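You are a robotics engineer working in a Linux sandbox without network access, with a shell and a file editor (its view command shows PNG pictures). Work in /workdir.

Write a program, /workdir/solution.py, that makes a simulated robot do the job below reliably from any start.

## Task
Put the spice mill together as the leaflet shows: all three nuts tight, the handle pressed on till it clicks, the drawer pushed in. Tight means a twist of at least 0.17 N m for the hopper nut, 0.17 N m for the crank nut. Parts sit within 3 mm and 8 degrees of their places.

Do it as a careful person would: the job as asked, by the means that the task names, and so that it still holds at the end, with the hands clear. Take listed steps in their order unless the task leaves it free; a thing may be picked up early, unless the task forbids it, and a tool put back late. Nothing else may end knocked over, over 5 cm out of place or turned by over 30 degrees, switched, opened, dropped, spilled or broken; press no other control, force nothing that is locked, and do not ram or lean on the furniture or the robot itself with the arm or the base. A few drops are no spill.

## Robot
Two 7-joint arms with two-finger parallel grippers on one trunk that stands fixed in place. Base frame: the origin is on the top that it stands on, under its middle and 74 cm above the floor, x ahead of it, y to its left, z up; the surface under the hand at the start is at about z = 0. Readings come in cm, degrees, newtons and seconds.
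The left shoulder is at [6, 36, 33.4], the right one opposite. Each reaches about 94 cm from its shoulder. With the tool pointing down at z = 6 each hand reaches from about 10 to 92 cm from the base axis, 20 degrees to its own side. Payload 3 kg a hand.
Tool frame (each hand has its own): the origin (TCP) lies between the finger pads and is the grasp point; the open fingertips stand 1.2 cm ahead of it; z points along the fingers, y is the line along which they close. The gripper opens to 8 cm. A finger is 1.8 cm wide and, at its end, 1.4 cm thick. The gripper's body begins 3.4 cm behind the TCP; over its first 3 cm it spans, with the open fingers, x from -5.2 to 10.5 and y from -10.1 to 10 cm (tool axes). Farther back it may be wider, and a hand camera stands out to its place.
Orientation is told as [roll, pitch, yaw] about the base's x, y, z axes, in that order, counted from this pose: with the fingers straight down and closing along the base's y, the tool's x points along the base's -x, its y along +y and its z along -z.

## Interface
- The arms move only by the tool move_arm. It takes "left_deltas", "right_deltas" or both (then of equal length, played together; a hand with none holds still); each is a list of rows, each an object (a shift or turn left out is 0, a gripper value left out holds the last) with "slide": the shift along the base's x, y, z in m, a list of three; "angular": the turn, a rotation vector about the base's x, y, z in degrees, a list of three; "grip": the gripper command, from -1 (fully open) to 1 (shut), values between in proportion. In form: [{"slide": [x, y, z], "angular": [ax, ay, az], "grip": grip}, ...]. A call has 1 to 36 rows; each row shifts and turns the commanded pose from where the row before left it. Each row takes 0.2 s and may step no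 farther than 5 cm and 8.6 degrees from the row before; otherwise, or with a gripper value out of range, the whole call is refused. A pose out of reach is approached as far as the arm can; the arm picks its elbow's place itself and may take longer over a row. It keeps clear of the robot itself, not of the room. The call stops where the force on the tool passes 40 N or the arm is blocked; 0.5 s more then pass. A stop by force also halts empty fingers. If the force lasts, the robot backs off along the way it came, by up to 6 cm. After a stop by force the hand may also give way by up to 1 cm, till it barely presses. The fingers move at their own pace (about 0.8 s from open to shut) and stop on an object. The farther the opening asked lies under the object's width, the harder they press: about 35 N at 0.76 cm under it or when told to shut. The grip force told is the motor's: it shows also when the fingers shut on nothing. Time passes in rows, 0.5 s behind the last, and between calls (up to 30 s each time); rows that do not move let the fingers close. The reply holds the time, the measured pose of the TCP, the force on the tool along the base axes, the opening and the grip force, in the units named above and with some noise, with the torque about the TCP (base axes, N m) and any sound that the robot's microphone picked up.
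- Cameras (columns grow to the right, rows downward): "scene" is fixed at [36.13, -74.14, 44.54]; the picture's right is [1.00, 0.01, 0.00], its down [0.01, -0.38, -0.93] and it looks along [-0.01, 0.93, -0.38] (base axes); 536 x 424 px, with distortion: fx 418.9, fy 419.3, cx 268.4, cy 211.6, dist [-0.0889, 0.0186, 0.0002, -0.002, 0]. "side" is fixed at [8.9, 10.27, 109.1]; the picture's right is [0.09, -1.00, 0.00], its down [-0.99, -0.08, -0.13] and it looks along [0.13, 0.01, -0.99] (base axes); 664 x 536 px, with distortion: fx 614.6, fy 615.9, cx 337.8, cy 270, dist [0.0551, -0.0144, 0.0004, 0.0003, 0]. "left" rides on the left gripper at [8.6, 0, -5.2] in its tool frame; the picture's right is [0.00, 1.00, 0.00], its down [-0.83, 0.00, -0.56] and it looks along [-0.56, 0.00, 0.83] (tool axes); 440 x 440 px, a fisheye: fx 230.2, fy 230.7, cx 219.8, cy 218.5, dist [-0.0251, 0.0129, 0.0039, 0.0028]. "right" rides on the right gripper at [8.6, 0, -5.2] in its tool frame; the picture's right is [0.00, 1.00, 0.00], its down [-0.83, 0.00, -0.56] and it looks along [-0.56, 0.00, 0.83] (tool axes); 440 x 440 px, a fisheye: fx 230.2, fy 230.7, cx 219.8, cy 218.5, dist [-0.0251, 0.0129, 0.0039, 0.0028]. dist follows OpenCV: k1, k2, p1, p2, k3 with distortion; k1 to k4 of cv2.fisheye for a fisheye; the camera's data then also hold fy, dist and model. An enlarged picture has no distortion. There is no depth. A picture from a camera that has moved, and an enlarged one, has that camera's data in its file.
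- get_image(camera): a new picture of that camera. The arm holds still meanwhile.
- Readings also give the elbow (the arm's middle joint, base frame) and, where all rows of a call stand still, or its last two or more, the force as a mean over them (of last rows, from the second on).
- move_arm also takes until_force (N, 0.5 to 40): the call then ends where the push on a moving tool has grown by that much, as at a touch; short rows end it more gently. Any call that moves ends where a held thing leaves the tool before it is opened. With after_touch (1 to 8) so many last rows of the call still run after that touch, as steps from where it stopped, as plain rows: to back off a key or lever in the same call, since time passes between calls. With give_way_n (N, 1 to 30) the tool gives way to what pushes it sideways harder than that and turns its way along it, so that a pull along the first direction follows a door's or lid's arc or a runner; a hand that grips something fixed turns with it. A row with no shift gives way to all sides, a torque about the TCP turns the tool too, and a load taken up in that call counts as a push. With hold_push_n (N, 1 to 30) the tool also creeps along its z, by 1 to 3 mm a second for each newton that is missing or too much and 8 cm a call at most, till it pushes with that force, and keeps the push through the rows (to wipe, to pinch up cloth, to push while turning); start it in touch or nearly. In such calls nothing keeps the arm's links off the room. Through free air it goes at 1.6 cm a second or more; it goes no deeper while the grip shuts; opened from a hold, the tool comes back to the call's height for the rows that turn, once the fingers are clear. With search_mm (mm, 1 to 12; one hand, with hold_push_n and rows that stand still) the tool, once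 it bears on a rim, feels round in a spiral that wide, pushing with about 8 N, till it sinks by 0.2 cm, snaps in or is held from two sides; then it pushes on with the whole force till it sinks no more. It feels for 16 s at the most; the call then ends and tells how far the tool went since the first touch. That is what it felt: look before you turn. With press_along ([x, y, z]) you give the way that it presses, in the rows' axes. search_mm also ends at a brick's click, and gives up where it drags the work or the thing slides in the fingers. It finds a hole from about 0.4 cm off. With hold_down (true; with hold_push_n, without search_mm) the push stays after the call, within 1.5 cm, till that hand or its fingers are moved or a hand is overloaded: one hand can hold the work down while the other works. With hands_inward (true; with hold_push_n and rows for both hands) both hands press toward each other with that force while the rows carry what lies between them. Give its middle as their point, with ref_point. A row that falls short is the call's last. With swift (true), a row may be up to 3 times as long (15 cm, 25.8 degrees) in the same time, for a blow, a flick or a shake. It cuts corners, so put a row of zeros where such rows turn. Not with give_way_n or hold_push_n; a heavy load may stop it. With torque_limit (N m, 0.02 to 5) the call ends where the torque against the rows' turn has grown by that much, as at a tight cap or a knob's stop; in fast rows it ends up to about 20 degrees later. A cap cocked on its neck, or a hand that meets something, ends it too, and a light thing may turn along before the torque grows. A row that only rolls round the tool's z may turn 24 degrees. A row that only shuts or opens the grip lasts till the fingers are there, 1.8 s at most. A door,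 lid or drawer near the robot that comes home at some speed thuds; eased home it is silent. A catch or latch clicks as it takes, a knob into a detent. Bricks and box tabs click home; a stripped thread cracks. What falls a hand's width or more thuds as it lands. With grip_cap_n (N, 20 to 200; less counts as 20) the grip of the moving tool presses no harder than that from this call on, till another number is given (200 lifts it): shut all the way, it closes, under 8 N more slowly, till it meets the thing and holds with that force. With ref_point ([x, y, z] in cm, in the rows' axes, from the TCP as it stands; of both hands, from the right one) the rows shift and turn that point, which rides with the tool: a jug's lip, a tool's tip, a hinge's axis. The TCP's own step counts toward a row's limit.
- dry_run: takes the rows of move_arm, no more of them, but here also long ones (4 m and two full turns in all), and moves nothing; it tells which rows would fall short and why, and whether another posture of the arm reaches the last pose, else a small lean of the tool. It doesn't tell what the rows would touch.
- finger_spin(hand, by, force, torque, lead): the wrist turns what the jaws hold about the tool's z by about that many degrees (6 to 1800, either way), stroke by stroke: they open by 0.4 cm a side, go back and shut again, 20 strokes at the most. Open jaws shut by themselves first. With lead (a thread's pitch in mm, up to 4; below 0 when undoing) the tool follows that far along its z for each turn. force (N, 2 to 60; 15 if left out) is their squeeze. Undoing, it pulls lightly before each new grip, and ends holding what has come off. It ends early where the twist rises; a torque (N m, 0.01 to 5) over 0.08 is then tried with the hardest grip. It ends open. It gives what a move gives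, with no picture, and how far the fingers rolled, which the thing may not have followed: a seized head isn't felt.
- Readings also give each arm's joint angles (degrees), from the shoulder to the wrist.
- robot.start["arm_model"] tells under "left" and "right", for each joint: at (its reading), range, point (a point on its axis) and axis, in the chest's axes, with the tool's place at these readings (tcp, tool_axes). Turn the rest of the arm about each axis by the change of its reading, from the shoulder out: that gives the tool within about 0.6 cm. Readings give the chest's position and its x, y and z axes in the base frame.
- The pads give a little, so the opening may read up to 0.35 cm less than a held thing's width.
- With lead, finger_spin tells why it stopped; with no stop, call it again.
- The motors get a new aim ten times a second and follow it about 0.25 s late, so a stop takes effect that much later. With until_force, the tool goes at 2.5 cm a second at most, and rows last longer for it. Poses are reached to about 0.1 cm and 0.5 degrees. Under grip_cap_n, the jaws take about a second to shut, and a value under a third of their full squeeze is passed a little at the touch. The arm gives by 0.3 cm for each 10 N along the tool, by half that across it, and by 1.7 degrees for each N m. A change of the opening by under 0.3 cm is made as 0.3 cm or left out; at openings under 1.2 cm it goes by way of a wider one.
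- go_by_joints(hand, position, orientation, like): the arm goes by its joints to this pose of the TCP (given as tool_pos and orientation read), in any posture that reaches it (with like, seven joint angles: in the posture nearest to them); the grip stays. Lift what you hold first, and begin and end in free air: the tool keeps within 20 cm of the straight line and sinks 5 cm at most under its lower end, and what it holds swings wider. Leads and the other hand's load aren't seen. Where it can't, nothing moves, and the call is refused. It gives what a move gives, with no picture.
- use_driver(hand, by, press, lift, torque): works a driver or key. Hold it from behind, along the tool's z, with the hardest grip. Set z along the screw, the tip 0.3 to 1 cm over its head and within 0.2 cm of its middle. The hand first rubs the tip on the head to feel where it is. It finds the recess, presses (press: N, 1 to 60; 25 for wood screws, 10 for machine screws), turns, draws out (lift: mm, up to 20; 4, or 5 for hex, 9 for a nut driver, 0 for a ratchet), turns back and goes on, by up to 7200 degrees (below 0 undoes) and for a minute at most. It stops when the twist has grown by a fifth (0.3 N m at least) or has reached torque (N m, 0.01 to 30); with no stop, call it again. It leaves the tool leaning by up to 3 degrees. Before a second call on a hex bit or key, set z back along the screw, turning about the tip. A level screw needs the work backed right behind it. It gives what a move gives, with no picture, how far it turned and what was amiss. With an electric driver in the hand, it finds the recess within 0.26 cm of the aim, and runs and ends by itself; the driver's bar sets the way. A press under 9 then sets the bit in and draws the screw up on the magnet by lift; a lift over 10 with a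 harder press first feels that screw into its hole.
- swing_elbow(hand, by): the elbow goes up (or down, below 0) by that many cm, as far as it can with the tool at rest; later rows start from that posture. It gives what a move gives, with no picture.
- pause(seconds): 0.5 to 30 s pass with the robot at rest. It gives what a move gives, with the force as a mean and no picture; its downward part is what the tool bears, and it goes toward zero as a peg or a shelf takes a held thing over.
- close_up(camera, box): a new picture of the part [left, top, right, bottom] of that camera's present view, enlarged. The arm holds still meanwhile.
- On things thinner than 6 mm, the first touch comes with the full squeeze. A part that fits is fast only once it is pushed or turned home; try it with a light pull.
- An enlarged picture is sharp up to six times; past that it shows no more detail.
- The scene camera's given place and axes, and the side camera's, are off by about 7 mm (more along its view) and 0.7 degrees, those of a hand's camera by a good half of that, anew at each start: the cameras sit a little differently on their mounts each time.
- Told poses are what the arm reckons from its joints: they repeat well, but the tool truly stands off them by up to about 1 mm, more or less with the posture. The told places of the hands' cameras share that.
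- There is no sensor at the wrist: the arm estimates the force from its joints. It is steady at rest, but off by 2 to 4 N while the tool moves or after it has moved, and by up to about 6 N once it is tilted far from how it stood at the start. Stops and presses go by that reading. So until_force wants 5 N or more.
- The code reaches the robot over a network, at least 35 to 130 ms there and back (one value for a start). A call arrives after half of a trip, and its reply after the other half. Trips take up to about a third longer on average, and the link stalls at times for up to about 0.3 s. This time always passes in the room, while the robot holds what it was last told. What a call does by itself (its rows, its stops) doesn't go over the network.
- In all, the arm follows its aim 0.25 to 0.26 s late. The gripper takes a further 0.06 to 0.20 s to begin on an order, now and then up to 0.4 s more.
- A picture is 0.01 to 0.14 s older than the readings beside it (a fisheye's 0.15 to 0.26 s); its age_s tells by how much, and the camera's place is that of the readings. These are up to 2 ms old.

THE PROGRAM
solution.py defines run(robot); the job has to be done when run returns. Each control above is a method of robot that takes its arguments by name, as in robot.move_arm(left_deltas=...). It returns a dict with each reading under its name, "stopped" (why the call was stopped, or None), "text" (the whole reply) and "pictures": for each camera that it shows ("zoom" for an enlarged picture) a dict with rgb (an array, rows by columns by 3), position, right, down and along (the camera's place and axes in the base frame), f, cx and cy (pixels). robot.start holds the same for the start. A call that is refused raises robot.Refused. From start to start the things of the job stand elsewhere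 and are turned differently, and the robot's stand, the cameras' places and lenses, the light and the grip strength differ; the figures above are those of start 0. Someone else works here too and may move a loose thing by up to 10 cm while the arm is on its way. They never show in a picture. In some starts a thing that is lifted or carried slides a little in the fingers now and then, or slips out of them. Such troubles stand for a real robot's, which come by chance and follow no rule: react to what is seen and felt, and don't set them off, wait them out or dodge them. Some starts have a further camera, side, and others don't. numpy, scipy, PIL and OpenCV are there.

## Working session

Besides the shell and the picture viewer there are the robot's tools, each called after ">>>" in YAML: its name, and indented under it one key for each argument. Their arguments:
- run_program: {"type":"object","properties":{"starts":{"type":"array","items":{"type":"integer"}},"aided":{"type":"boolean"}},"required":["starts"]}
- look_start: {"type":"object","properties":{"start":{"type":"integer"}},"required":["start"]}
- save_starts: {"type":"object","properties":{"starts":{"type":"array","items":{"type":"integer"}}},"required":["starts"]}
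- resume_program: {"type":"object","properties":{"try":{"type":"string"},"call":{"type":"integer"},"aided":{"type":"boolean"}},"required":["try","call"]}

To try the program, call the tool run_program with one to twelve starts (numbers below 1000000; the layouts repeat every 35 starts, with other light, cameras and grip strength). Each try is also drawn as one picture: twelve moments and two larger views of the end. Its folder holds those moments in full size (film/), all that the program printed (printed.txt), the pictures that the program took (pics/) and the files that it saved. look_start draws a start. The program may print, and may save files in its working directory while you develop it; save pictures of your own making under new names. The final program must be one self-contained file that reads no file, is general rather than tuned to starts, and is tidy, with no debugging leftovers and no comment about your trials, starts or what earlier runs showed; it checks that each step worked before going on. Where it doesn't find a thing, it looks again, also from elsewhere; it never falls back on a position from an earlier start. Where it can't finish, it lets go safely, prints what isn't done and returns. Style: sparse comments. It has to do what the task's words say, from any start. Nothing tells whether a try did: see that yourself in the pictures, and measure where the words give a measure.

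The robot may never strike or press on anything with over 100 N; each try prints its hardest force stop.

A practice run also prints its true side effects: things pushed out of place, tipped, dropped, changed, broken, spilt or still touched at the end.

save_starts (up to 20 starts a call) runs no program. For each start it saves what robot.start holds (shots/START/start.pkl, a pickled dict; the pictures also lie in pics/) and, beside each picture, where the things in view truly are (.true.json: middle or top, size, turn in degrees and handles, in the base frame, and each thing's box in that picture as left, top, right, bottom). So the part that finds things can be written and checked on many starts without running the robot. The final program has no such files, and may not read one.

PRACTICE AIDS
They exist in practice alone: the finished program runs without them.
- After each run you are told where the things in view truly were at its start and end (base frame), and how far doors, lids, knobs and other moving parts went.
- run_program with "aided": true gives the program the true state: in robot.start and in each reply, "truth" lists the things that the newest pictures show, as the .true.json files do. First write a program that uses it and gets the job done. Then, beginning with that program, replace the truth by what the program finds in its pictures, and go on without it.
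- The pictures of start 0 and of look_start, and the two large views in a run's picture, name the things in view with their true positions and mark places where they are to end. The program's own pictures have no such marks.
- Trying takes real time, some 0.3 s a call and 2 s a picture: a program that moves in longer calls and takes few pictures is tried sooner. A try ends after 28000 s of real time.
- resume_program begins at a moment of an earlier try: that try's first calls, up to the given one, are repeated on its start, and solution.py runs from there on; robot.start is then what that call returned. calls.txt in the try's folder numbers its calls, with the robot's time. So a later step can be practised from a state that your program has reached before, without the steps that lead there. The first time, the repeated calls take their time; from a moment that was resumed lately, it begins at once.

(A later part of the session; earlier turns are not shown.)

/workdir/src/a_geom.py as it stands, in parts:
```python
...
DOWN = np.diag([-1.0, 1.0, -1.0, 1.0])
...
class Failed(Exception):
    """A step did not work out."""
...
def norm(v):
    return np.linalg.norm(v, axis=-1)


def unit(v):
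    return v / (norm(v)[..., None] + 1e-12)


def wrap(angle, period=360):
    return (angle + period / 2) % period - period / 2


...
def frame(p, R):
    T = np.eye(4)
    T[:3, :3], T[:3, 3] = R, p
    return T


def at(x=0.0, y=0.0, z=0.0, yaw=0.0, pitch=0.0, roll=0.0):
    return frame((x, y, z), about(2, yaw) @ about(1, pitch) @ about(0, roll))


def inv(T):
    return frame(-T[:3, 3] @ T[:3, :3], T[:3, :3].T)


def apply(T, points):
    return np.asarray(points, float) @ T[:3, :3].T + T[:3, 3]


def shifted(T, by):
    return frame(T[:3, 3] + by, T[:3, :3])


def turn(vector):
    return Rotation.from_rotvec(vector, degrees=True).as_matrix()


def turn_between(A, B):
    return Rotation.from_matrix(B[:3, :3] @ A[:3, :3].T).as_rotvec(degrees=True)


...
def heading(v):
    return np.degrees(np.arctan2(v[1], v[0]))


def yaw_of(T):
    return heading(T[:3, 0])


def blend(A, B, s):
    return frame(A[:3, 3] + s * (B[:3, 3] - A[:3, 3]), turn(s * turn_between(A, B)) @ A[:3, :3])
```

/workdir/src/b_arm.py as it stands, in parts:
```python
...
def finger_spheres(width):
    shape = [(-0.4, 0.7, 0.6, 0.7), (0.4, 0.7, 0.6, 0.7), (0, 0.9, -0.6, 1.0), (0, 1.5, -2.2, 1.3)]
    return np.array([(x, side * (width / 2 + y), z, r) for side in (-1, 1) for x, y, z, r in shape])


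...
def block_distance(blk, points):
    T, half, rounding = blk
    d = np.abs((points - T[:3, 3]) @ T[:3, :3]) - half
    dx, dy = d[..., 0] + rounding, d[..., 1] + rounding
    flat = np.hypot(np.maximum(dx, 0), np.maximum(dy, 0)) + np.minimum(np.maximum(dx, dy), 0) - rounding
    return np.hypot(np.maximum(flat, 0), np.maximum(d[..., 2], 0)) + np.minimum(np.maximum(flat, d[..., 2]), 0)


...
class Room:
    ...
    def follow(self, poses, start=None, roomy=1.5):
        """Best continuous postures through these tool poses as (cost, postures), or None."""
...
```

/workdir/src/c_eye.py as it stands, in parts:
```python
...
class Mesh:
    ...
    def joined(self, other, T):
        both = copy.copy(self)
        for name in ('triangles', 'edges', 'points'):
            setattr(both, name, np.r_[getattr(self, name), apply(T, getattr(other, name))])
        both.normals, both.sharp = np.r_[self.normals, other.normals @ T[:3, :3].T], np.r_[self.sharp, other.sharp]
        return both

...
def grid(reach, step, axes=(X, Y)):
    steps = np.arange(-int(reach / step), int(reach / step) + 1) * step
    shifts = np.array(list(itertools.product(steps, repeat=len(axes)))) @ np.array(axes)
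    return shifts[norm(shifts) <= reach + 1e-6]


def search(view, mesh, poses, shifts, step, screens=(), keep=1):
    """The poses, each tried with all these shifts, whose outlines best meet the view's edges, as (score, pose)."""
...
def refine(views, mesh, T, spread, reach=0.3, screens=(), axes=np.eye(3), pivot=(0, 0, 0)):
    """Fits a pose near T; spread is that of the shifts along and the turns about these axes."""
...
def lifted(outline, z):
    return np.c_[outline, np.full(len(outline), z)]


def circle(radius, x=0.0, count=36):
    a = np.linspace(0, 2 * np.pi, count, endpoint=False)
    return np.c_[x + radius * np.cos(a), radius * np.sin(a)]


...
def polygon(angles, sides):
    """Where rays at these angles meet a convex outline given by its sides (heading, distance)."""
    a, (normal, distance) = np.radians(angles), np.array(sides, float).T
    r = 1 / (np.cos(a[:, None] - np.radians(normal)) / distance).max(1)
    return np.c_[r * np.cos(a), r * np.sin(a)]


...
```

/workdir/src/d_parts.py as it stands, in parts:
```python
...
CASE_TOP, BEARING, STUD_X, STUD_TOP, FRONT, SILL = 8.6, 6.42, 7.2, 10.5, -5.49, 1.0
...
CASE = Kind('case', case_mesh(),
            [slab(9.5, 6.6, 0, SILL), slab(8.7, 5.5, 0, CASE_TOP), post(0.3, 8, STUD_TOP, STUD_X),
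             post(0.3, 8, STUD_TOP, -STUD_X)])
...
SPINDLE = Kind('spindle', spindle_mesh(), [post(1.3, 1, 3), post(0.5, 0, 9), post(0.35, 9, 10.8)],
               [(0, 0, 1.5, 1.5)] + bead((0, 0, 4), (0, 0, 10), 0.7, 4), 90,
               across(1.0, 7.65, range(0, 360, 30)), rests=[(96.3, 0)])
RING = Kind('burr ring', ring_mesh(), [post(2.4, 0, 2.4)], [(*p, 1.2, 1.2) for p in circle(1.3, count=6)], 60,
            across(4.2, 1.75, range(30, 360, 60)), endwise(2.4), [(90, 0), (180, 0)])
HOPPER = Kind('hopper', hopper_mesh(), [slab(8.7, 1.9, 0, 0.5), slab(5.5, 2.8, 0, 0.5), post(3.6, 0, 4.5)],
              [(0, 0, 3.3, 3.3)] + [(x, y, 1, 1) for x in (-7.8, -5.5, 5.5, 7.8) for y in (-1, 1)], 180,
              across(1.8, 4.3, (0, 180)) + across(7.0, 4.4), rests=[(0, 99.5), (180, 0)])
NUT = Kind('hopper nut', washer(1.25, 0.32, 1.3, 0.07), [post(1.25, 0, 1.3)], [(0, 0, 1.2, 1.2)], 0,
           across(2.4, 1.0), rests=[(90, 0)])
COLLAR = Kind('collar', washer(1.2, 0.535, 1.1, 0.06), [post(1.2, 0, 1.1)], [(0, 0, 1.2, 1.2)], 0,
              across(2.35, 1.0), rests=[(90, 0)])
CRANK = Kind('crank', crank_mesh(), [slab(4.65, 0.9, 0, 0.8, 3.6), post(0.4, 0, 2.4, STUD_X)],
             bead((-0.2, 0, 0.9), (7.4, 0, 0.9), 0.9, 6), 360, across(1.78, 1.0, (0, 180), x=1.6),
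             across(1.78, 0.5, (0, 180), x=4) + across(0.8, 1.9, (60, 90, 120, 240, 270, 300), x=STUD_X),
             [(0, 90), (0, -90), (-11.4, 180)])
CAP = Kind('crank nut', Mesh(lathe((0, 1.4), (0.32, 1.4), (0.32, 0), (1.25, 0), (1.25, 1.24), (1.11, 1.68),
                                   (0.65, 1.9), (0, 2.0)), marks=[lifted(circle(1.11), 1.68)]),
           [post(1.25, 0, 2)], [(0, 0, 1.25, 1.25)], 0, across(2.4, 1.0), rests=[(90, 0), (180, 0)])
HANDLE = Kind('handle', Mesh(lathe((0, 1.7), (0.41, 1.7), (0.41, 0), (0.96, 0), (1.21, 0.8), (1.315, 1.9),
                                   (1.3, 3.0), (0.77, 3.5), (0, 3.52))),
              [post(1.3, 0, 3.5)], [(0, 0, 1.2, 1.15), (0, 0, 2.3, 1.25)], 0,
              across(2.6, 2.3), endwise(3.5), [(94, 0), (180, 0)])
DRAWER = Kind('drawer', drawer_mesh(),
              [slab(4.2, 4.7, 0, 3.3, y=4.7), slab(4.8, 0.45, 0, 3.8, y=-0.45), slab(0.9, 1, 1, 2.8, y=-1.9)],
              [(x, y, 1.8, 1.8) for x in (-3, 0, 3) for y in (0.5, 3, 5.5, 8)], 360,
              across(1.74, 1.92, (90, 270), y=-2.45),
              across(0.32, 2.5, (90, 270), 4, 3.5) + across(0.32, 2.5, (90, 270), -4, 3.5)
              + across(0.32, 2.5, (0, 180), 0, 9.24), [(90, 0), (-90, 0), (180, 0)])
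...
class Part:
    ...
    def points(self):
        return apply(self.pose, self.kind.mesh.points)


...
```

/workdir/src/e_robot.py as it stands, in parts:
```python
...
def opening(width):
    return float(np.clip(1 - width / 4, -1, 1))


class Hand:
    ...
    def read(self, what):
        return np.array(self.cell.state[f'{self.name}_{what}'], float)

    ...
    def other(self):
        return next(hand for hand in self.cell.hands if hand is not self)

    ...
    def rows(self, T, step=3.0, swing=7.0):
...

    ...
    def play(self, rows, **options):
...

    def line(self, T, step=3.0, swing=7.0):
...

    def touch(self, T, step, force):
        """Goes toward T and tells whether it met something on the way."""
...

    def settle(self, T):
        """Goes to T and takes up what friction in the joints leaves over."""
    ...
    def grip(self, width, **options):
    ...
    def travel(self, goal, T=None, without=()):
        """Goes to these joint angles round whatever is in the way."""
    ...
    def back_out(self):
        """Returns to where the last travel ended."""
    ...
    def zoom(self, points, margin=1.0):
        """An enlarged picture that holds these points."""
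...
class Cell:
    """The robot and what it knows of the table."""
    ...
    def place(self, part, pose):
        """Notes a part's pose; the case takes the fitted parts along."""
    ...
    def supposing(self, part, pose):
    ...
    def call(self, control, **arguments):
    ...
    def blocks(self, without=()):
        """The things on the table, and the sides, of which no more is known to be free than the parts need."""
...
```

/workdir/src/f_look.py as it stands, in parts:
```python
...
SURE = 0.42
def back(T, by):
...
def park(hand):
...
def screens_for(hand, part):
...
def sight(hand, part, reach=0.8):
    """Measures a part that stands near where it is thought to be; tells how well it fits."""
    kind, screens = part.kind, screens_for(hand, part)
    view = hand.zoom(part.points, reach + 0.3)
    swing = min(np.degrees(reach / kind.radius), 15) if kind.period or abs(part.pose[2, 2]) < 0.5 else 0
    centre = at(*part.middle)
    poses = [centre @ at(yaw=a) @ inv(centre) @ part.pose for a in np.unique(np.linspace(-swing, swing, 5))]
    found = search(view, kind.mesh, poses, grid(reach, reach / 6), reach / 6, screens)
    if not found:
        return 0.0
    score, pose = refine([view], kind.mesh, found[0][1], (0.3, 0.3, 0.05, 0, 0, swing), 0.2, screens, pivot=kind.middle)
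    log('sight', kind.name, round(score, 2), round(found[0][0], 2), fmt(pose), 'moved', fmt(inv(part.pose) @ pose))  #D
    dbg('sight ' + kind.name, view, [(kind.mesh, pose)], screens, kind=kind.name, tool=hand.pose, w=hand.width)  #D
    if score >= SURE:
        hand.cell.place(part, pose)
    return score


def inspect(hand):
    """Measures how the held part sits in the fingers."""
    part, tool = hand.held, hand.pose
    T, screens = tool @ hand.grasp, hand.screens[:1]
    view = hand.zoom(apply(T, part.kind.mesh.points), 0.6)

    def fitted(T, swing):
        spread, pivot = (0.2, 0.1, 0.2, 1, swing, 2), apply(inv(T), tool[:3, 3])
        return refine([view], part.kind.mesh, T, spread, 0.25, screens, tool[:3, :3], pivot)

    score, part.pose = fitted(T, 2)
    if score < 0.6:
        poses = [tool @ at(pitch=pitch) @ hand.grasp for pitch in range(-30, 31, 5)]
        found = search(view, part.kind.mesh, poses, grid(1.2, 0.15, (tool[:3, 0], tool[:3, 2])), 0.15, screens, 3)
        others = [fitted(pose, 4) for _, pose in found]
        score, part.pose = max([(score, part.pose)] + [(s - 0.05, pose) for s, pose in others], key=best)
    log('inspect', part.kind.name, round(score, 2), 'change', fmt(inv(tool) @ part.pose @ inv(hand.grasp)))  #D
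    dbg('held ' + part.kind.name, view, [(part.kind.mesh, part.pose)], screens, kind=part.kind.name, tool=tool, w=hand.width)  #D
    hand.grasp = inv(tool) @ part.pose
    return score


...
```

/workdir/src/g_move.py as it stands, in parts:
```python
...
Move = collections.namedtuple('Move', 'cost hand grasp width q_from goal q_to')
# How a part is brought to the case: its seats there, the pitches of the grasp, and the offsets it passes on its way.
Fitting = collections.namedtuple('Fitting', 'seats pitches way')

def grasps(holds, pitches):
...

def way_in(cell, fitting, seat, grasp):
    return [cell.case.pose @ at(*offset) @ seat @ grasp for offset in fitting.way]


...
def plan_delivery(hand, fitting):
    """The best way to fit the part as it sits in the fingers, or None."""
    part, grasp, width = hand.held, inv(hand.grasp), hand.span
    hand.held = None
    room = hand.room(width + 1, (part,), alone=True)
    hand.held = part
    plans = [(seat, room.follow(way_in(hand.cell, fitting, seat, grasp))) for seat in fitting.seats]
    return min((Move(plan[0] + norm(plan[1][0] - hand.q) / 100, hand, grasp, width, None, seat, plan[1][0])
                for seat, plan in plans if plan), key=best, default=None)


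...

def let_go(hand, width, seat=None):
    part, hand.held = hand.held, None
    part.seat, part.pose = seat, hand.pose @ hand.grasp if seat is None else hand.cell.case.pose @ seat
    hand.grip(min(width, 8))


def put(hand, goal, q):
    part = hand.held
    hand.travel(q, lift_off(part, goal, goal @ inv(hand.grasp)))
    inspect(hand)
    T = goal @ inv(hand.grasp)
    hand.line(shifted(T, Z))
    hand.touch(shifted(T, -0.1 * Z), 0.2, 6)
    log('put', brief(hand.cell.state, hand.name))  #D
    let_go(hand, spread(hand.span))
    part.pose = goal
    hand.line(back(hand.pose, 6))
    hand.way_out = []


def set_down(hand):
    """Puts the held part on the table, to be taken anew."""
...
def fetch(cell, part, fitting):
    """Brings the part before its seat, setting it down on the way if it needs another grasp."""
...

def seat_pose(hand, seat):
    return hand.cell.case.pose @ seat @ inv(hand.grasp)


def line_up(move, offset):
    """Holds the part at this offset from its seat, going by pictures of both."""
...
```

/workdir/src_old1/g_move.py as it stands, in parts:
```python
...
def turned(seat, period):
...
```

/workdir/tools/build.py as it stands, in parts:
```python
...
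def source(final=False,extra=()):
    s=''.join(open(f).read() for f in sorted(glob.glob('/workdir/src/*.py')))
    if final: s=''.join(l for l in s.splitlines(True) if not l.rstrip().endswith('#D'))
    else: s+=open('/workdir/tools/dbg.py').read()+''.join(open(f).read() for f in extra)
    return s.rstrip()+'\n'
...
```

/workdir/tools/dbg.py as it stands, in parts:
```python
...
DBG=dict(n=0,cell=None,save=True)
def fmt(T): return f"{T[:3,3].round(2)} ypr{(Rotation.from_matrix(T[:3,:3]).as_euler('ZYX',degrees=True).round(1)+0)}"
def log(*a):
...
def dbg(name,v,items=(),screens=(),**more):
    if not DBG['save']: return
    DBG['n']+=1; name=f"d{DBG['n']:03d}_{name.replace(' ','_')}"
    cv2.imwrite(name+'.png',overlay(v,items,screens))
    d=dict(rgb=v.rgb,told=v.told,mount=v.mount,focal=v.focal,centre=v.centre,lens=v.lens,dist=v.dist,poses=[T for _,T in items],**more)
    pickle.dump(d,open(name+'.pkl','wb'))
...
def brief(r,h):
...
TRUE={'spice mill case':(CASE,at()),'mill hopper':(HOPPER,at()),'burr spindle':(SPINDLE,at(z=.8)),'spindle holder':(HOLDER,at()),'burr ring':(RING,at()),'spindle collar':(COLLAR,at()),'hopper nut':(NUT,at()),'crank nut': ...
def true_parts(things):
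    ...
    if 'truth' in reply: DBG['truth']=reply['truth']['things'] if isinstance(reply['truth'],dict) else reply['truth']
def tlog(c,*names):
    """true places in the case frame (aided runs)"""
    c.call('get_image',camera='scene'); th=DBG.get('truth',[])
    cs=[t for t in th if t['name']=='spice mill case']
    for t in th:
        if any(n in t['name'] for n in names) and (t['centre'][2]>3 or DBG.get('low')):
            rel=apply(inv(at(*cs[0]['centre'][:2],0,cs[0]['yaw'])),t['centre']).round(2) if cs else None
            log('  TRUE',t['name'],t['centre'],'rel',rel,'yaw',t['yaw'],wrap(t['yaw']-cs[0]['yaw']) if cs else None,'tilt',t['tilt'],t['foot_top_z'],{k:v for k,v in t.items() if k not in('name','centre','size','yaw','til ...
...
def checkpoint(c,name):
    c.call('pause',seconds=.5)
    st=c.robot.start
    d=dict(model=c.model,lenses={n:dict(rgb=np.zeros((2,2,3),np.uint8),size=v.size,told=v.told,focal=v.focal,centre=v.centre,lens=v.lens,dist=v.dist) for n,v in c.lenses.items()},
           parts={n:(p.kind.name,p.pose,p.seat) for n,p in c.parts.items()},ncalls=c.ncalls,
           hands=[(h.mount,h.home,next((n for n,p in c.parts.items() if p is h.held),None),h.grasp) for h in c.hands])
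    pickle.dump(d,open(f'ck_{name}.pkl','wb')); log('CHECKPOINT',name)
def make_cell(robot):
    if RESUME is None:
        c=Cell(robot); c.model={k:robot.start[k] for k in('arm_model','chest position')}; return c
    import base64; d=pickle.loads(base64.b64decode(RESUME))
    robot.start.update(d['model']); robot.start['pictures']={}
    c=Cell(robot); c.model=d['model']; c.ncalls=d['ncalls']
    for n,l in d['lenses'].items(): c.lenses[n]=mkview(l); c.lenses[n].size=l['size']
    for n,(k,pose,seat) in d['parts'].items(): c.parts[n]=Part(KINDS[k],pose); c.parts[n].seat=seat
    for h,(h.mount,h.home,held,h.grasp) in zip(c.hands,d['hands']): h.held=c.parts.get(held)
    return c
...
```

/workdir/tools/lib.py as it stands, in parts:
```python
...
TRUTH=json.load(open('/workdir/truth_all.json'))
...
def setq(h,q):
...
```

```bash
cd /workdir && python3 - <<'E'
def sub(f,a,b,n=1):
    s=open(f).read(); assert s.count(a)==n,(f,a,s.count(a)); open(f,'w').write(s.replace(a,b))
f='src/g_move.py'
sub(f,"""# How a part is brought to the case: its seats there, the pitches of the grasp, and the offsets it passes on its way.
Fitting = collections.namedtuple('Fitting', 'seats pitches way')""","""# How a part is fitted on a base: its seats there, the pitches of the grasp, and the offsets it passes on its way.
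Fitting = collections.namedtuple('Fitting', 'base seats pitches way')""")
sub(f,"""def way_in(cell, fitting, seat, grasp):
    return [cell.case.pose @ at(*offset) @ seat @ grasp for offset in fitting.way]""","""def way_in(fitting, seat, grasp):
    return [fitting.base.pose @ at(*offset) @ seat @ grasp for offset in fitting.way]""")
sub(f,"way_in(cell, fitting,","way_in(fitting,",2)
sub(f,"way_in(hand.cell, fitting,","way_in(fitting,")
s=open(f).read()
s=s[:s.index("def seat_pose")]+'''def line_up(move, base, offset):
    """Holds the part at this offset from its seat, going by pictures of both; returns the tool's pose at the seat."""
    hand, name = move.hand, move.hand.held.kind.name
    for reach in (0.8, 0.4):
        if sight(hand, base, reach) < SURE:
            raise Failed(f'the {base.kind.name} is not where it was')
        if inspect(hand) < SURE:
            raise Failed(f'the {name} is not seen well in the fingers')
        slip = hand.grasp @ move.grasp
        if norm(slip[:3, 3]) > 0.8 or norm(turn_between(np.eye(4), slip)) > 10:
            raise Failed(f'the {name} has shifted in the fingers')
        hand.settle(base.pose @ at(*offset) @ move.goal @ inv(hand.grasp))
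    hand.way_out.append(hand.pose)
    log('aligned', brief(hand.cell.state, hand.name))  #D
    return base.pose @ move.goal @ inv(hand.grasp)


def feel_in(hand, T, slack=0.35):
    """Lowers the held part till the tool is at T, feeling round where it bears on a rim."""
    hand.touch(shifted(T, -0.15 * Z), 0.15, 6)
    log('lowered', (hand.pose - T)[:3, 3].round(2), brief(hand.cell.state, hand.name))  #D
    for _ in range(2):
        if (hand.pose - T)[2, 3] > slack:
            hand.play([{}] * 5, hold_push_n=8, search_mm=3, press_along=[0, 0, -1])
            log('felt', (hand.pose - T)[:3, 3].round(2), brief(hand.cell.state, hand.name))  #D
    if (hand.pose - T)[2, 3] > slack:
        raise Failed(f'the {hand.held.kind.name} does not go in')
'''
s=s.replace('''def let_go(hand, width, seat=None):
    part, hand.held = hand.held, None
    part.seat, part.pose = seat, hand.pose @ hand.grasp if seat is None else hand.cell.case.pose @ seat
    hand.grip(min(width, 8))
''','''def let_go(hand, pose, width, away):
    """Leaves the held part at this pose and takes the open hand away from it."""
    hand.held.pose, hand.held = pose, None
    hand.grip(min(width, 8))
    hand.way_out = [away]
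    hand.back_out()
''').replace('''    let_go(hand, spread(hand.span))
    part.pose = goal
    hand.line(back(hand.pose, 6))
    hand.way_out = []
''','''    let_go(hand, goal, spread(hand.span), back(hand.pose, 6))
''')
open(f,'w').write(s)
f='src/f_look.py'
sub(f,"""def inspect(hand):""",'''def offset_along(hand, part, way, reach):
    """How well a fitted part is seen near its seat, and how far it stands off it along this way."""
    mesh, screens = part.kind.mesh, screens_for(hand, part)
    view = hand.zoom(np.r_[part.points, part.points + reach * way], 0.6)
    found = search(view, mesh, [part.pose], np.arange(-0.2, reach, 0.1)[:, None] * way, 0.12, screens, 2)
    spread = (*(0.06 + 0.2 * np.abs(way)), 1, 1, 2)
    score, pose = max([(0.0, part.pose)] + [refine([view], mesh, T, spread, 0.15, screens) for _, T in found], key=best)
    log('offset', part.kind.name, round(score, 2), fmt(inv(part.pose) @ pose))  #D
    dbg('seat ' + part.kind.name, view, [(mesh, pose)], screens, kind=part.kind.name, tool=hand.pose, w=hand.width)  #D
    return score, (pose - part.pose)[:3, 3] @ way


def inspect(hand):''')
sub(f,"""    centre = at(*part.middle)
    poses = [centre @ at(yaw=a) @ inv(centre) @ part.pose for a in np.unique(np.linspace(-swing, swing, 5))]
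""","""    centre, T = at(*part.middle), shifted(part.pose, -part.pose[2, 3] * Z * (kind is CASE))
    poses = [centre @ at(yaw=a) @ inv(centre) @ T for a in np.unique(np.linspace(-swing, swing, 5))]
""")
E
cat > src/h_steps.py <<'E'


# ---------------------------------------------------------------- parts that are set on from above

THREAD, CRANK_FOOT = 0.6, 14.35


def from_above(base, seat, kind, pitches, high, low=0.0):
    seats = [seat @ at(yaw=yaw) for yaw in range(0, 360, kind.period or 20)]
    return Fitting(base, seats, pitches, [(0, 0, high), (0, 0, low + 0.4)])


def drop_in(cell, part, fitting, near):
    """Lowers the part on its seat from a height near it, and returns the move with the part still in the hand."""
    move = fetch(cell, part, fitting)
    T = line_up(move, fitting.base, (0, 0, near))
    feel_in(move.hand, shifted(T, (fitting.way[-1][2] - 0.4) * Z))
    return move


def leave(move, base, rise=6):
    hand, part = move.hand, move.hand.held
    part.seat = inv(hand.cell.case.pose) @ base.pose @ move.goal
    let_go(hand, base.pose @ move.goal, move.width + 1, shifted(back(hand.pose, rise - 2), 2 * Z))


def check_seat(hand, part, slack=0.25):
    """Looks whether the part is down on its seat; if not, it counts as loose again."""
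    score, height = offset_along(hand, part, Z, 2.5)
    tlog(hand.cell, part)  #D
    if score < SURE or height > slack:
        part.seat, part.pose = None, shifted(part.pose, height * Z)
        raise Failed(f'the {part.kind.name} does not sit in its place')


def fit_spindle(cell, part):
    move = drop_in(cell, part, from_above(cell.case, at(z=BEARING - 0.95), SPINDLE, (0, 20, -20, 70), 5), 1.5)
    leave(move, cell.case)
    check_seat(move.hand, part, 0.4)


def fit_ring(cell, part):
    move = drop_in(cell, part, from_above(cell.case, at(z=6.95), RING, (45,), 10.5, 1.2), 2.3)
    leave(move, cell.case, 8)
    check_seat(move.hand, part, 0.4)


def fit_hopper(cell, part):
    move = drop_in(cell, part, from_above(cell.case, at(z=CASE_TOP), HOPPER, (0, 20), 9), 3.7)
    leave(move, cell.case)
    check_seat(move.hand, part, 0.4)


def fit_collar(cell, part):
    move = drop_in(cell, part, from_above(cell.case, at(z=13.1), COLLAR, (0, 20), 5.5), 3.6)
    leave(move, cell.case)
    check_seat(move.hand, part, 0.4)


def hover(cell, point):
    """Brings the handier hand upright over this point and returns it."""
    plans = []
    for hand in cell.hands:
        room = hand.room(alone=True)
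        for T in (at(*point, yaw) @ DOWN for yaw in range(0, 360, 30)):
            plan = room.follow([T])
            if plan:
                plans.append((plan[0] + norm(plan[1][0] - hand.q) / 60, hand, T, plan[1][0]))
    if not plans:
        raise Failed('no hand gets over the mill')
    _, hand, T, q = min(plans, key=best)
    park(hand.other)
    hand.travel(q, T)
    return hand


def measure_square(hand):
    """Measures how the spindle's square is turned."""
    spindle = hand.cell.parts['spindle']
    view, screens = hand.zoom(apply(spindle.pose, [8 * Z, 11 * Z]), 0.6), screens_for(hand, spindle)
    score, pose = max((refine([view], SPINDLE.mesh, spindle.pose @ at(yaw=yaw), (0.05, 0.05, 0.05, 0, 0, 10), 0.15, screens)
                       for yaw in range(0, 90, 15)), key=best)
    log('square', round(score, 2), round(yaw_of(inv(spindle.pose) @ pose), 1))  #D
    dbg('square', view, [(SPINDLE.mesh, pose)], screens)  #D
    spindle.seat = spindle.seat @ at(yaw=yaw_of(inv(spindle.pose) @ pose))
    spindle.pose = hand.cell.case.pose @ spindle.seat


def fit_crank(cell, part):
    for hand in cell.hands:
        if hand.held:
            set_down(hand)
    measure_square(hover(cell, cell.case.pose[:3, 3] + 21 * Z))
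    square = at(z=CRANK_FOOT, yaw=yaw_of(cell.parts['spindle'].seat))
    fitting = from_above(cell.case, square, SPINDLE, (0,), 4)
    leave(drop_in(cell, part, fitting, 2.3), cell.case)
    tlog(cell, part)  #D


def fit_handle(cell, part):
    crank = cell.parts['crank']
    move = drop_in(cell, part, from_above(crank, at(STUD_X, 0, 0.78), HANDLE, (0, 20, 50, 70, 80, 90), 4, 1.0), 2.0)
    for push in (15, 21, 28):
        text = move.hand.play([{}] * 12, hold_push_n=push, press_along=[0, 0, -1])['text']
        log('pressed', push, brief(cell.state, move.hand.name))  #D
        if 'snap' in text or 'click' in text:
            leave(move, crank)
            offset_along(move.hand, part, Z, 2)  #D
            tlog(cell, part, crank)  #D
            return
    raise Failed('the handle does not click')


# ---------------------------------------------------------------- nuts

def set_nut(cell, part, seat):
    """Sets a nut on the start of its thread."""
    move = drop_in(cell, part, from_above(cell.case, seat, part.kind, (0,), 4, THREAD), 1.9)
    felt = move.hand.pose @ move.hand.grasp
    leave(move, cell.case)
    part.pose[:2, 3] = felt[:2, 3]
    check_seat(move.hand, part, THREAD + 0.4)


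def roll(angle, step):
    count = int(abs(angle) / step - 1e-6) + 1
    return [{'angular': [0, 0, angle / count]}] * count


def plan_strokes(room, centre, swing):
    """The best turn of the tool for strokes about this centre, as (cost, pose, posture above it, swing), or None."""
    plans = []
    for yaw in range(0, 360, 15):
        T = at(*centre, yaw) @ DOWN
        plan = room.follow([shifted(T, 5 * Z), T, T @ at(yaw=-swing), T @ at(yaw=swing)])
        if plan:
            plans.append((plan[0], T, plan[1][0], swing))
    return min(plans, key=best, default=None)


def nut_centre(nut):
    return nut.pose[:3, 3] + (1.7 if nut.kind is CAP else 1.5) * Z


def choose_turner(cell, nut):
    """The hand that turns this nut best, and its plan of strokes."""
    for swing in (45, 30, 20):
        plans = [(hand, plan_strokes(hand.room(3.4, (nut,), alone=True), nut_centre(nut), swing)) for hand in cell.hands]
        plans = [(plan[0] + norm(plan[2] - hand.q) / 100, hand, plan) for hand, plan in plans if plan]
        if plans:
            return min(plans, key=best)[1:]
    raise Failed(f'no way to turn the {nut.kind.name}')


def over_nut(hand, strokes):
    hand.grip(3.4)
    hand.travel(strokes[2], shifted(strokes[1], 5 * Z))


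def run_down(hand, middle, swing):
    """Turns a nut in strokes about the tool's pose middle till it stands and the pads slip round it."""
    middle = middle.copy()

    def rolled():
        return swing - wrap(yaw_of(hand.pose) - yaw_of(middle))

    def regrip():
        hand.play([{'grip': opening(3.4)}] + roll(rolled(), 22))
        return hand.rows(blend(hand.pose, middle @ at(yaw=-swing), 0.7))

    def twists():
        return np.array([hand.play(roll(-5, 5))[f'{hand.name}_moment'][2] for _ in range(min(swing * 2 // 5, 12))])

    done, test_at = 0, 3600 * THREAD + 360
    while done < 3600 * THREAD + 1500:
        reply = hand.play(regrip() + [{'grip': 1}] + roll(-2 * swing, 15), torque_limit=0.45)
        done += max(rolled(), 20)
        log('stroke', round(done), brief(hand.cell.state, hand.name))  #D
        if hand.width < 1.8:
            return False
        if reply['stopped'] or done > test_at:
            hand.play(regrip())
            idle = twists().mean()
            hand.play(regrip() + [{'grip': 1}])
            felt = twists() - idle
            log('twists', idle.round(2), felt.round(2))  #D
            if np.sort(felt)[-3:].mean() > 0.2:
                return True
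            test_at = max(test_at, done + 300)
        else:
            middle[:2, 3] += 0.4 * (hand.pose - middle)[:2, 3]
    return False


def screw(hand, nut, strokes):
    over_nut(hand, strokes)
    if hand.touch(strokes[1], 0.5, 10) and norm((hand.pose - strokes[1])[:3, 3]) > 0.5:
        raise Failed(f'the fingers met something at the {nut.kind.name}')
    tight = run_down(hand, strokes[1], strokes[3])
    hand.grip(3.4)
    hand.line(back(hand.pose, 5))
    hand.way_out = []
    score, height = offset_along(hand, nut, Z, 1.2)
    tlog(hand.cell, nut)  #D
    if score < SURE:
        nut.seat = None
    if score < SURE or not tight or height > 0.3:
        raise Failed(f'the {nut.kind.name} is not tight on its seat')


def fit_hopper_nut(cell, part):
    if part.seat is None:
        taken = [other.seat[0, 3] for other in cell.parts.values() if other.kind is NUT and other.seat is not None]
        set_nut(cell, part, at(-taken[0] if taken else STUD_X, 0, 9.1))
    hand, strokes = choose_turner(cell, part)
    park(hand.other)
    screw(hand, part, strokes)


def plan_stop(cell, cap):
    """Poses for one hand to stand in the crank's way while the other turns the crank nut."""
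    crank, stops = cell.parts['crank'], []
    for hand in cell.hands:
        room = hand.room(0, alone=True)
        for yaw, tilt, flip in itertools.product(range(0, 360, 15), (60, 75, 90), (0, 180)):
            T = at(*cap.pose[:2, 3], 0, yaw) @ at(7, 0, 14.1, pitch=tilt) @ at(yaw=flip) @ DOWN
            plan = abs(wrap(yaw - yaw_of(crank.pose))) > 35 and room.follow([back(T, 6), T])
            if plan:
                stops.append((plan[0], hand, T, plan[1]))
    stops.sort(key=best)
    for swing in (45, 30):
        plans = []
        for cost, helper, T, postures in stops[:40]:
            room = helper.other.room(3.4, (cap,))
            centres, radii = helper.arm.spheres(postures[-1], finger_spheres(0))
            room.other = centres[0], radii
            strokes = plan_strokes(room, nut_centre(cap), swing)
            if strokes:
                plans.append((cost + strokes[0], helper, T, postures[0], strokes))
            if len(plans) == 6:
                break
        if plans:
            return min(plans, key=best)[1:]
    raise Failed('no way to hold the crank')


def fit_crank_nut(cell, part):
    if part.seat is None:
        set_nut(cell, part, at(z=15.15))
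    measure_crank(hover(cell, cell.case.pose[:3, 3] + 22 * Z))
    helper, T, q, strokes = plan_stop(cell, part)
    log('stop', helper.name, fmt(T @ DOWN), q.round(), strokes[3], fmt(strokes[1] @ DOWN))  #D
    park(helper.other)
    helper.grip(0)
    helper.travel(q, back(T, 6))
    helper.touch(T, 0.5, 10)
    screw(helper.other, part, strokes)
    helper.back_out()


def measure_crank(hand):
    """Measures which way the fitted crank points."""
    cell, crank = hand.cell, hand.cell.parts['crank']
    hub = cell.case.pose @ at(z=CRANK_FOOT)
    view = hand.zoom(apply(hub, lifted(circle(8.5), 1)))
    handle = cell.parts['handle']
    screens = [(mesh, T) for mesh, T in screens_for(hand, crank) if mesh is not HANDLE.mesh]
    mesh = CRANK.mesh if handle.seat is None else CRANK.mesh.joined(HANDLE.mesh, at(STUD_X, 0, 0.75))
    poses = [hub @ at(yaw=yaw, pitch=droop) for yaw in range(0, 360, 4) for droop in (0, 5, 11)]
    found = search(view, mesh, poses, grid(0.2, 0.2), 0.25, screens, 3)
    score, pose = max((refine([view], mesh, T, (0.1, 0.1, 0.1, 2, 2, 4), 0.3, screens) for _, T in found), key=best)
    log('crank', round(score, 2), fmt(inv(hub) @ pose))  #D
    dbg('crank', view, [(mesh, pose)], screens)  #D
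    if score < SURE:
        raise Failed('the crank is not seen on the spindle')
    crank.seat = at(z=CRANK_FOOT, yaw=yaw_of(inv(hub) @ pose))
    if handle.seat is not None:
        handle.seat = crank.seat @ at(STUD_X, 0, 0.75)
    cell.place(cell.case, cell.case.pose)
    return yaw_of(crank.seat)


def point_crank(cell, crank):
    """Swings the crank by its tight nut till it points along the case."""
    hand, strokes = choose_turner(cell, cell.parts['crank nut'])
    _, middle, _, swing = strokes
    park(hand.other)
    over_nut(hand, strokes)
    for _ in range(4):
        angle = measure_crank(hand)
        if abs(angle) < 3.5:
            return
        count = int(abs(angle) / 2 / swing) + 1
        for _ in range(count):
            hand.line(middle @ at(yaw=-angle / count / 2), 1.0, 8)
            hand.play([{'grip': 1}] + roll(-angle / count, 8) + [{}, {'grip': opening(3.4)}])
        hand.line(shifted(middle, 5 * Z))
    raise Failed('the crank does not point along the case')
E
cat > src/i_drawer.py <<'E'


# ---------------------------------------------------------------- the drawer

DRAWER_SEAT, DRAWER_OUT, DRAWER_HALF = at(0, FRONT, SILL), 10.2, 5.0


def drawer_fitting(cell):
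    way = [(0, -DRAWER_OUT, 3), (0, -DRAWER_OUT, 0.15), (0, -DRAWER_HALF, 0.15)]
    return Fitting(cell.case, [DRAWER_SEAT], (-30, -15, 0, 15, 30, 45), way)


def mill(cell):
    return [part for part in cell.parts.values() if part.kind is CASE or part.seat is not None]


def gap_to(cell, points, without):
    return min(block_distance(blk, points).min() for blk in cell.blocks(without) + cell.stand)


def pressing(point, way, R, width):
    """The tool's pose with these axes at which the fingers, going this way, meet a face through the point."""
    spheres = finger_spheres(width)
    tips = spheres[spheres[:, 2] > -1]
    reach = ((tips[:, :3] - 0.6 * Z) @ R.T @ way + tips[:, 3]).max()
    return frame(point - reach * way - 0.6 * R[:, 2], R)


def plan_closing(cell):
    """The best way to push the drawer home by its knob, as (cost, hand, pose when it is home, posture), or None."""
    case, plans = cell.case.pose, []
    way, knob = case[:3, 1], apply(case @ DRAWER_SEAT, (0, -2.85, 1.92))
    for hand in cell.hands:
        room = hand.room(0, (cell.parts['drawer'],), alone=True)
        for yaw, tilt, lean in itertools.product((90, 270, 0, 180), (15, 30, 45, 60), (0, -30, 30)):
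            T = pressing(knob, way, (case @ at(pitch=lean) @ at(roll=tilt) @ at(yaw=yaw) @ DOWN)[:3, :3], 0)
            start = shifted(T, -(DRAWER_HALF + 1.5) * way)
            plan = room.follow([shifted(start, 4 * Z), start, shifted(T, 0.2 * way)])
            if plan:
                plans.append((plan[0] + abs(lean) / 100 + (yaw % 180 == 0) * 0.3, hand, T, plan[1][0]))
    return min(plans, key=best, default=None)


def drawer_has_room(cell):
    drawer, fitting = cell.parts['drawer'], drawer_fitting(cell)
    lane = [apply(cell.case.pose @ at(y=-out) @ DRAWER_SEAT, DRAWER.mesh.points) for out in (4, 6, 8, DRAWER_OUT)]
    if gap_to(cell, np.concatenate(lane), mill(cell) + [drawer]) < 1:
        return False
    return any(hand.room(spread(width), (drawer,), alone=True).follow(way_in(fitting, DRAWER_SEAT, grasp))
               for hand in cell.hands for grasp, width in grasps(DRAWER.holds, fitting.pitches)) and plan_closing(cell)


def plan_push(cell, shift):
    """The best way to push the case by this shift along one of its axes, as (cost, hand, width, pose, posture), or None."""
    case, plans = cell.case.pose, []
    way, goal = case[:3, :3] @ unit(shift), case @ at(*shift)
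    depth, width = (8.65, 6.0) if shift[0] else (-FRONT, 8.0)
    for hand, tilt, yaw, z in itertools.product(cell.hands, (0, 15, 30, 45), (0, 180), (5.0, 6.0)):
        R = (at(yaw=heading(-way)) @ at(pitch=tilt) @ at(yaw=yaw) @ DOWN)[:3, :3]
        T = pressing(case[:3, 3] - depth * way + z * Z, way, R, width)
        start, end = shifted(T, -0.8 * way), shifted(T, norm(shift) * way)
        come = hand.room(width, alone=True).follow([back(start, 6), start])
        push = come and hand.room(width, mill(cell), alone=True).follow([start, end], come[1][-1])
        if push:
            with cell.supposing(cell.case, goal):
                end = shifted(end, -0.8 * way)
                go = hand.room(width, alone=True).follow([end, back(end, 6)], push[1][-1])
            if go:
                plans.append((come[0] + push[0] + go[0] + z / 5, hand, width, T, come[1][0]))
    return min(plans, key=best, default=None)


def plan_pushes(cell, suits):
    """The shortest one or two pushes after which the case suits, as shifts in its own axes."""
    case, moving, known = cell.case.pose, mill(cell), {}
    outline = np.concatenate([lifted(polygon(np.arange(0, 360, 10), [(0, 9.5), (90, 6.6), (180, 9.5), (270, 6.6)]), z)
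                              for z in (0.5, 4, CASE_TOP)])

    def clear(origin, shift):
        swept = [apply(case @ at(*origin + s * shift), outline) for s in np.linspace(0, 1, int(norm(shift)) + 2)]
        gaps = [gap_to(cell, points, moving) for points in (swept[0], np.concatenate(swept[1:]))]
        return gaps[1] > min(gaps[0] - 0.1, 1.5)

    def possible(origin, shift):
        if (*origin, *shift) not in known:
            with cell.supposing(cell.case, case @ at(*origin)):
                known[(*origin, *shift)] = plan_push(cell, shift)
        return known[(*origin, *shift)]

    for goal in sorted(grid(27, 3), key=lambda v: np.abs(v).sum() + 5 * np.count_nonzero(v))[1:]:
        legs = [leg for leg in np.diag(goal) if leg.any()]
        routes = [list(zip((0 * goal, order[0]), order)) for order in itertools.permutations(legs)]
        routes = [route for route in routes if all(clear(*leg) for leg in route)]
        if routes and 14 < apply(case, goal)[0] < 46:
            with cell.supposing(cell.case, case @ at(*goal)):
                routes = routes if suits(cell) else []
            for route in routes:
                if all(possible(*leg) for leg in route):
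                    return [shift for _, shift in route]


def push_case(cell, shift):
    _, hand, width, T, q = plan_push(cell, shift)
    before = cell.case.pose
    way = before[:3, :3] @ unit(shift)
    park(hand.other)
    hand.grip(width)
    hand.travel(q, back(shifted(T, -0.8 * way), 6))
    if sight(hand, cell.case) < SURE:
        raise Failed('the case is not where it was')
    T = cell.case.pose @ inv(before) @ T
    hand.line(shifted(T, -0.8 * way), 0.5)
    hand.play(hand.rows(shifted(T, (norm(shift) + 0.3) * way), 0.4))
    log('pushed', shift, brief(cell.state, hand.name))  #D
    cell.place(cell.case, shifted(cell.case.pose, ((hand.pose - T)[:3, 3] @ way - 0.1) * way))
    free = shifted(hand.pose, -0.8 * way)
    hand.way_out = [back(free, 6), free]
    hand.back_out()
    if sight(hand, cell.case, 1.5) < SURE:
        raise Failed('the case is not seen after the push')


def make_room(cell, suits):
    for _ in range(4):
        if suits(cell):
            return
        shifts = plan_pushes(cell, suits)
        log('pushes', shifts)  #D
        if not shifts:
            break
        push_case(cell, shifts[0])
    raise Failed('there is no room to work at the case')


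def start_drawer(cell, part):
    """Slides the drawer half way in."""
    if not any(hand.held for hand in cell.hands):
        make_room(cell, drawer_has_room)
    fitting = drawer_fitting(cell)
    move = fetch(cell, part, fitting)
    hand, way = move.hand, cell.case.pose[:3, 1]
    T = shifted(line_up(move, cell.case, fitting.way[1]), 0.15 * Z - DRAWER_HALF * way)
    hand.touch(T, 0.3, 8)
    log('slid', (hand.pose - T)[:3, 3].round(2), brief(cell.state, hand.name))  #D
    out = DRAWER_HALF + (T - hand.pose)[:3, 3] @ way
    if out > DRAWER_HALF + 0.6:
        raise Failed('the drawer does not go in')
    part.seat = at(y=-out) @ DRAWER_SEAT
    let_go(hand, cell.case.pose @ part.seat, move.width + 1.2, back(hand.pose, 5))
    tlog(cell, part)  #D


def fit_drawer(cell, part):
    if part.seat is None:
        start_drawer(cell, part)
    plan = plan_closing(cell)
    if not plan:
        raise Failed('no way to push the drawer')
    _, hand, T, q = plan
    way = cell.case.pose[:3, 1]
    start = shifted(T, -(DRAWER_HALF + 1.5) * way)
    park(hand.other)
    hand.grip(0)
    hand.travel(q, shifted(start, 4 * Z))
    hand.line(start, 1.0)
    hand.touch(shifted(T, 0.6 * way), 0.2, 10)
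    log('closed', (hand.pose - T)[:3, 3] @ way, brief(cell.state, hand.name), fmt(inv(cell.case.pose) @ T @ DOWN))  #D
    part.seat = DRAWER_SEAT
    part.pose = cell.case.pose @ part.seat
    hand.way_out.append(start)
    hand.back_out()
    hand.grip(8)
    sight(hand, cell.case)
    score, out = offset_along(hand, part, -way, DRAWER_HALF + 1)
    tlog(cell, part)  #D
    if score < SURE or out > 0.2:
        raise Failed('the drawer is not home')
E
cat > src/k_run.py <<'E'


# ---------------------------------------------------------------- the job

STEPS = [
    ('spindle in its bearing', 'spindle', fit_spindle),
    ('burr ring in its pocket', 'burr ring', fit_ring),
    ('hopper on the case', 'hopper', fit_hopper),
    ('first hopper nut tight', 'hopper nut', fit_hopper_nut),
    ('second hopper nut tight', 'hopper nut 2', fit_hopper_nut),
    ('collar on the spindle', 'collar', fit_collar),
    ('crank on the square', 'crank', fit_crank),
    ('crank nut tight', 'crank nut', fit_crank_nut),
    ('crank along the case', 'crank', point_crank),
    ('handle pressed on', 'handle', fit_handle),
    ('crank still along the case', 'crank', point_crank),
    ('drawer pushed in', 'drawer', fit_drawer),
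]


def withdraw(cell):
    """Takes both hands out of the work, opening the fingers if they hold no loose part."""
    for hand in cell.hands:
        with contextlib.suppress(Failed):
            if hand.way_out and not hand.held and hand.width > 0.5:
                hand.grip(min(hand.width + 1, 8))
            hand.back_out()


def recover(cell, part, tries):
    withdraw(cell)
    holder = next((hand for hand in cell.hands if hand.held), None)
    if holder and tries % 2 == 0:
        set_down(holder)
    find_again(cell, part)


def carry_out(cell, part, step):
    for tries in range(7):
        try:
            if tries:
                recover(cell, part, tries)
            return step(cell, part)
        except Failed as why:
            print(f'trying again: {why}')
            log('FAILED', why)  #D
    raise Failed('too many tries')


def clear_away(cell):
    withdraw(cell)
    for hand in cell.hands:
        with contextlib.suppress(Failed):
            if hand.held:
                set_down(hand)
            park(hand)


def assemble(cell, steps):
    while steps:
        _, name, step = steps[0]
        log('STEP', steps[0][0])  #D
        carry_out(cell, cell.parts[name], step)
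        steps.pop(0)
        checkpoint(cell, str(len(STEPS) - len(steps)))  #D


def run(robot):
    cell, steps = Cell(robot), list(STEPS)
    try:
        survey(cell)
        assemble(cell, steps)
    except Failed as why:
        print(f'stopping: {why}')
    clear_away(cell)
    print('not done: ' + ', '.join(title for title, _, _ in steps) if steps else 'the spice mill is together')
E
python3 - <<'E'
f='/workdir/tools/dbg.py'
s=open(f).read()
a=s.index("def tlog("); b=s.index("KINDS=")
s=s[:a]+'''def tlog(c,*parts):
    """true places in the case frame (aided runs)"""
    if 'truth' not in DBG: return
    c.call('get_image',camera='scene'); th=DBG['truth']
    cs=[t for t in th if t['name']=='spice mill case']
    for t in th:
        if any(TRUE.get(t['name'],(0,))[0] is p.kind and norm(p.middle-t['centre'])<6 for p in parts):
            C=at(*cs[0]['centre'][:2],0,cs[0]['yaw']) if cs else c.case.pose
            log('  TRUE',t['name'],'rel',apply(inv(C),t['centre']).round(2),'yaw',round(wrap(t['yaw']-yaw_of(C))),'tilt',t['tilt'],t['foot_top_z'])
'''+s[b:]
s=s.replace("""    c.call('pause',seconds=.5)
    st=c.robot.start
""","""    if not DBG['save']: return
    c.call('pause',seconds=.5); c.model=getattr(c,'model',None) or {k:c.robot.start[k] for k in('arm_model','chest position')}
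""").replace("if p is h.held),None),h.grasp)","if p is h.held),None),h.grasp,h.span)").replace("held,h.grasp) in zip","held,h.grasp,h.span) in zip")
open(f,'w').write(s)
E
cat > tools/fake.py <<'E'
"""kinematic dry run of the whole job with perfect perception"""
from lib import *
import lib,time,traceback
G=lib.__dict__
class Fake(Stub):
    def move_arm(s,**k):
        h=next(h for h in s.c.hands if h.name+'_deltas' in k); T=h.pose; q=h.q; st=s.c.state
        for r in k[h.name+'_deltas']:
            if 'grip' in r:
                w=(1-r['grip'])*4; st[h.name+'_width']=max(w,s.hold) if w<.01 else w
            if 'slide' in r or 'angular' in r:
                T=frame(T[:3,3]+100*np.array(r.get('slide',(0,0,0))),turn(r.get('angular',(0,0,0)))@T[:3,:3])
                o=h.arm.postures(T)
                if not len(o): s.notes.append('noIK'); continue
                q=o[norm(o-q).argmin()]
        setq(h,q); st['stopped']=None; st['text']='snap'; return st
    def go_by_joints(s,hand,like,**k):
        h=next(h for h in s.c.hands if h.name==hand); s.deg+=np.abs(h.q-like).max(); setq(h,np.array(like)); s.c.state['stopped']=None; return s.c.state
def dry(s,verbose=False,steps=None):
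    r=Fake(s); r.hold=0; r.deg=0; r.notes=[]; c=Cell(r); r.c=c; c.state=dict(c.state); c.parts=true_parts(TRUTH[str(s%35)])
    for h in c.hands: setq(h,h.home)
    DBG['save']=False; out=[]
    def lg(*a):
        if verbose and a[0] in('fit plan','shift plan','stop','pushes','closed','STEP'): print('  ',*a)
        if a[0]=='shift plan': out.append('shift:'+a[1])
        if a[0]=='pushes': out.append('push:'+str([v[:2].tolist() for v in a[1] or []]))
        if a[0]=='fit plan' and a[3]>4: out.append(f'{a[1]}~{a[3]}')
    take0=G.setdefault('take0',G['take'])
    def take(p,m):
        r.hold=m.width
        try: take0(p,m)
        finally: r.hold=0
    def mc(h):
        k=c.parts['crank']; k.seat=at(z=CRANK_FOOT,yaw=0 if DBG.get('tight') else yaw_of(k.seat)); c.place(c.case,c.case.pose); return 0
    def rd(h,*a): DBG['tight']=c.parts['crank nut'].seat is not None; return True
    DBG['tight']=False
    G.update(log=lg,take=take,sight=lambda *a:1,inspect=lambda h:1,offset_along=lambda *a:(1,0),measure_square=lambda h:0,measure_crank=mc,run_down=rd,brief=lambda *a:'',dbg_call=lambda *a:0)
    t0=time.time()
    try:
        if 'prepare' in G: G['prepare'](c)
        for title,name,step in STEPS[:steps]:
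            t=time.time(); lg('STEP',title); step(c,c.parts[name])
            if time.time()-t>25: out.append(f'slow:{name}:{time.time()-t:.0f}')
        clear_away(c); res='ok'
    except Failed as e:
        res=f'FAIL {title}: {e}'
        if verbose: traceback.print_exc(limit=-4)
    print(s,res,out,set(r.notes) or '',f'{time.time()-t0:.0f}s {r.deg:.0f}deg',flush=True)
    return c
if __name__=='__main__':
    v='-v' in sys.argv
    for s in [int(a) for a in sys.argv[1:] if a.isdigit()]: dry(s,v)
E
cd tools && OMP_NUM_THREADS=1 timeout 500 python3 fake.py 18 -v 2>&1 | cut -c1-200
```

```text
   STEP spindle in its bearing
   fit plan spindle left 0.49 1.0 [0. 0. 8.] ypr[-90.   0.   0.]
   STEP burr ring in its pocket
   fit plan burr ring right 2.43 4.2 [0.21 0.12 2.  ] ypr[30. 45.  0.]
   STEP hopper on the case
   fit plan hopper right 2.15 7.0 [ 0.06 -0.1   4.73] ypr[-60.  20.   0.]
   STEP first hopper nut tight
   fit plan hopper nut left 1.04 2.4 [0.   0.   1.35] ypr[-160.    0.    0.]
   STEP second hopper nut tight
   fit plan hopper nut left 0.9 2.4 [0.   0.   1.35] ypr[120.   0.   0.]
   STEP collar on the spindle
   fit plan collar left 1.29 2.35 [-0.11 -0.04  1.59] ypr[-160.   20.    0.]
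   STEP crank on the square
   fit plan crank left 1.34 1.78 [1.6  0.   1.35] ypr[180.   0.   0.]
   STEP crank nut tight
   shift plan crank nut right 2.97 [ 18.27 -42.01   1.61] ypr[-3. 50.  0.] [20. -8.  0.] ypr[120.   0.   0.]
   fit plan crank nut left 0.68 2.4 [0.   0.   1.35] ypr[180.   0.   0.]
   stop right [44.35 -7.55 14.1 ] ypr[135. -60.   0.] [  12.   23.    2.  119.   47.   83. -148.] 45 [39.4  -2.6  16.85] ypr[-30.   0.   0.]
   STEP crank along the case
   STEP handle pressed on
   fit plan handle left 2.6 2.6 [-0.34  0.    2.36] ypr[180.  80.   0.]
   STEP crank still along the case
   STEP drawer pushed in
   fit plan drawer right 1.12 1.74 [-0.   -2.45  2.27] ypr[90.  0.  0.]
   closed 0.6000000000000247  [ 0.26 -9.69  3.37] ypr[-106.1   25.7  -33.7]
18 ok ['shift:crank nut']  22s 3188deg
```

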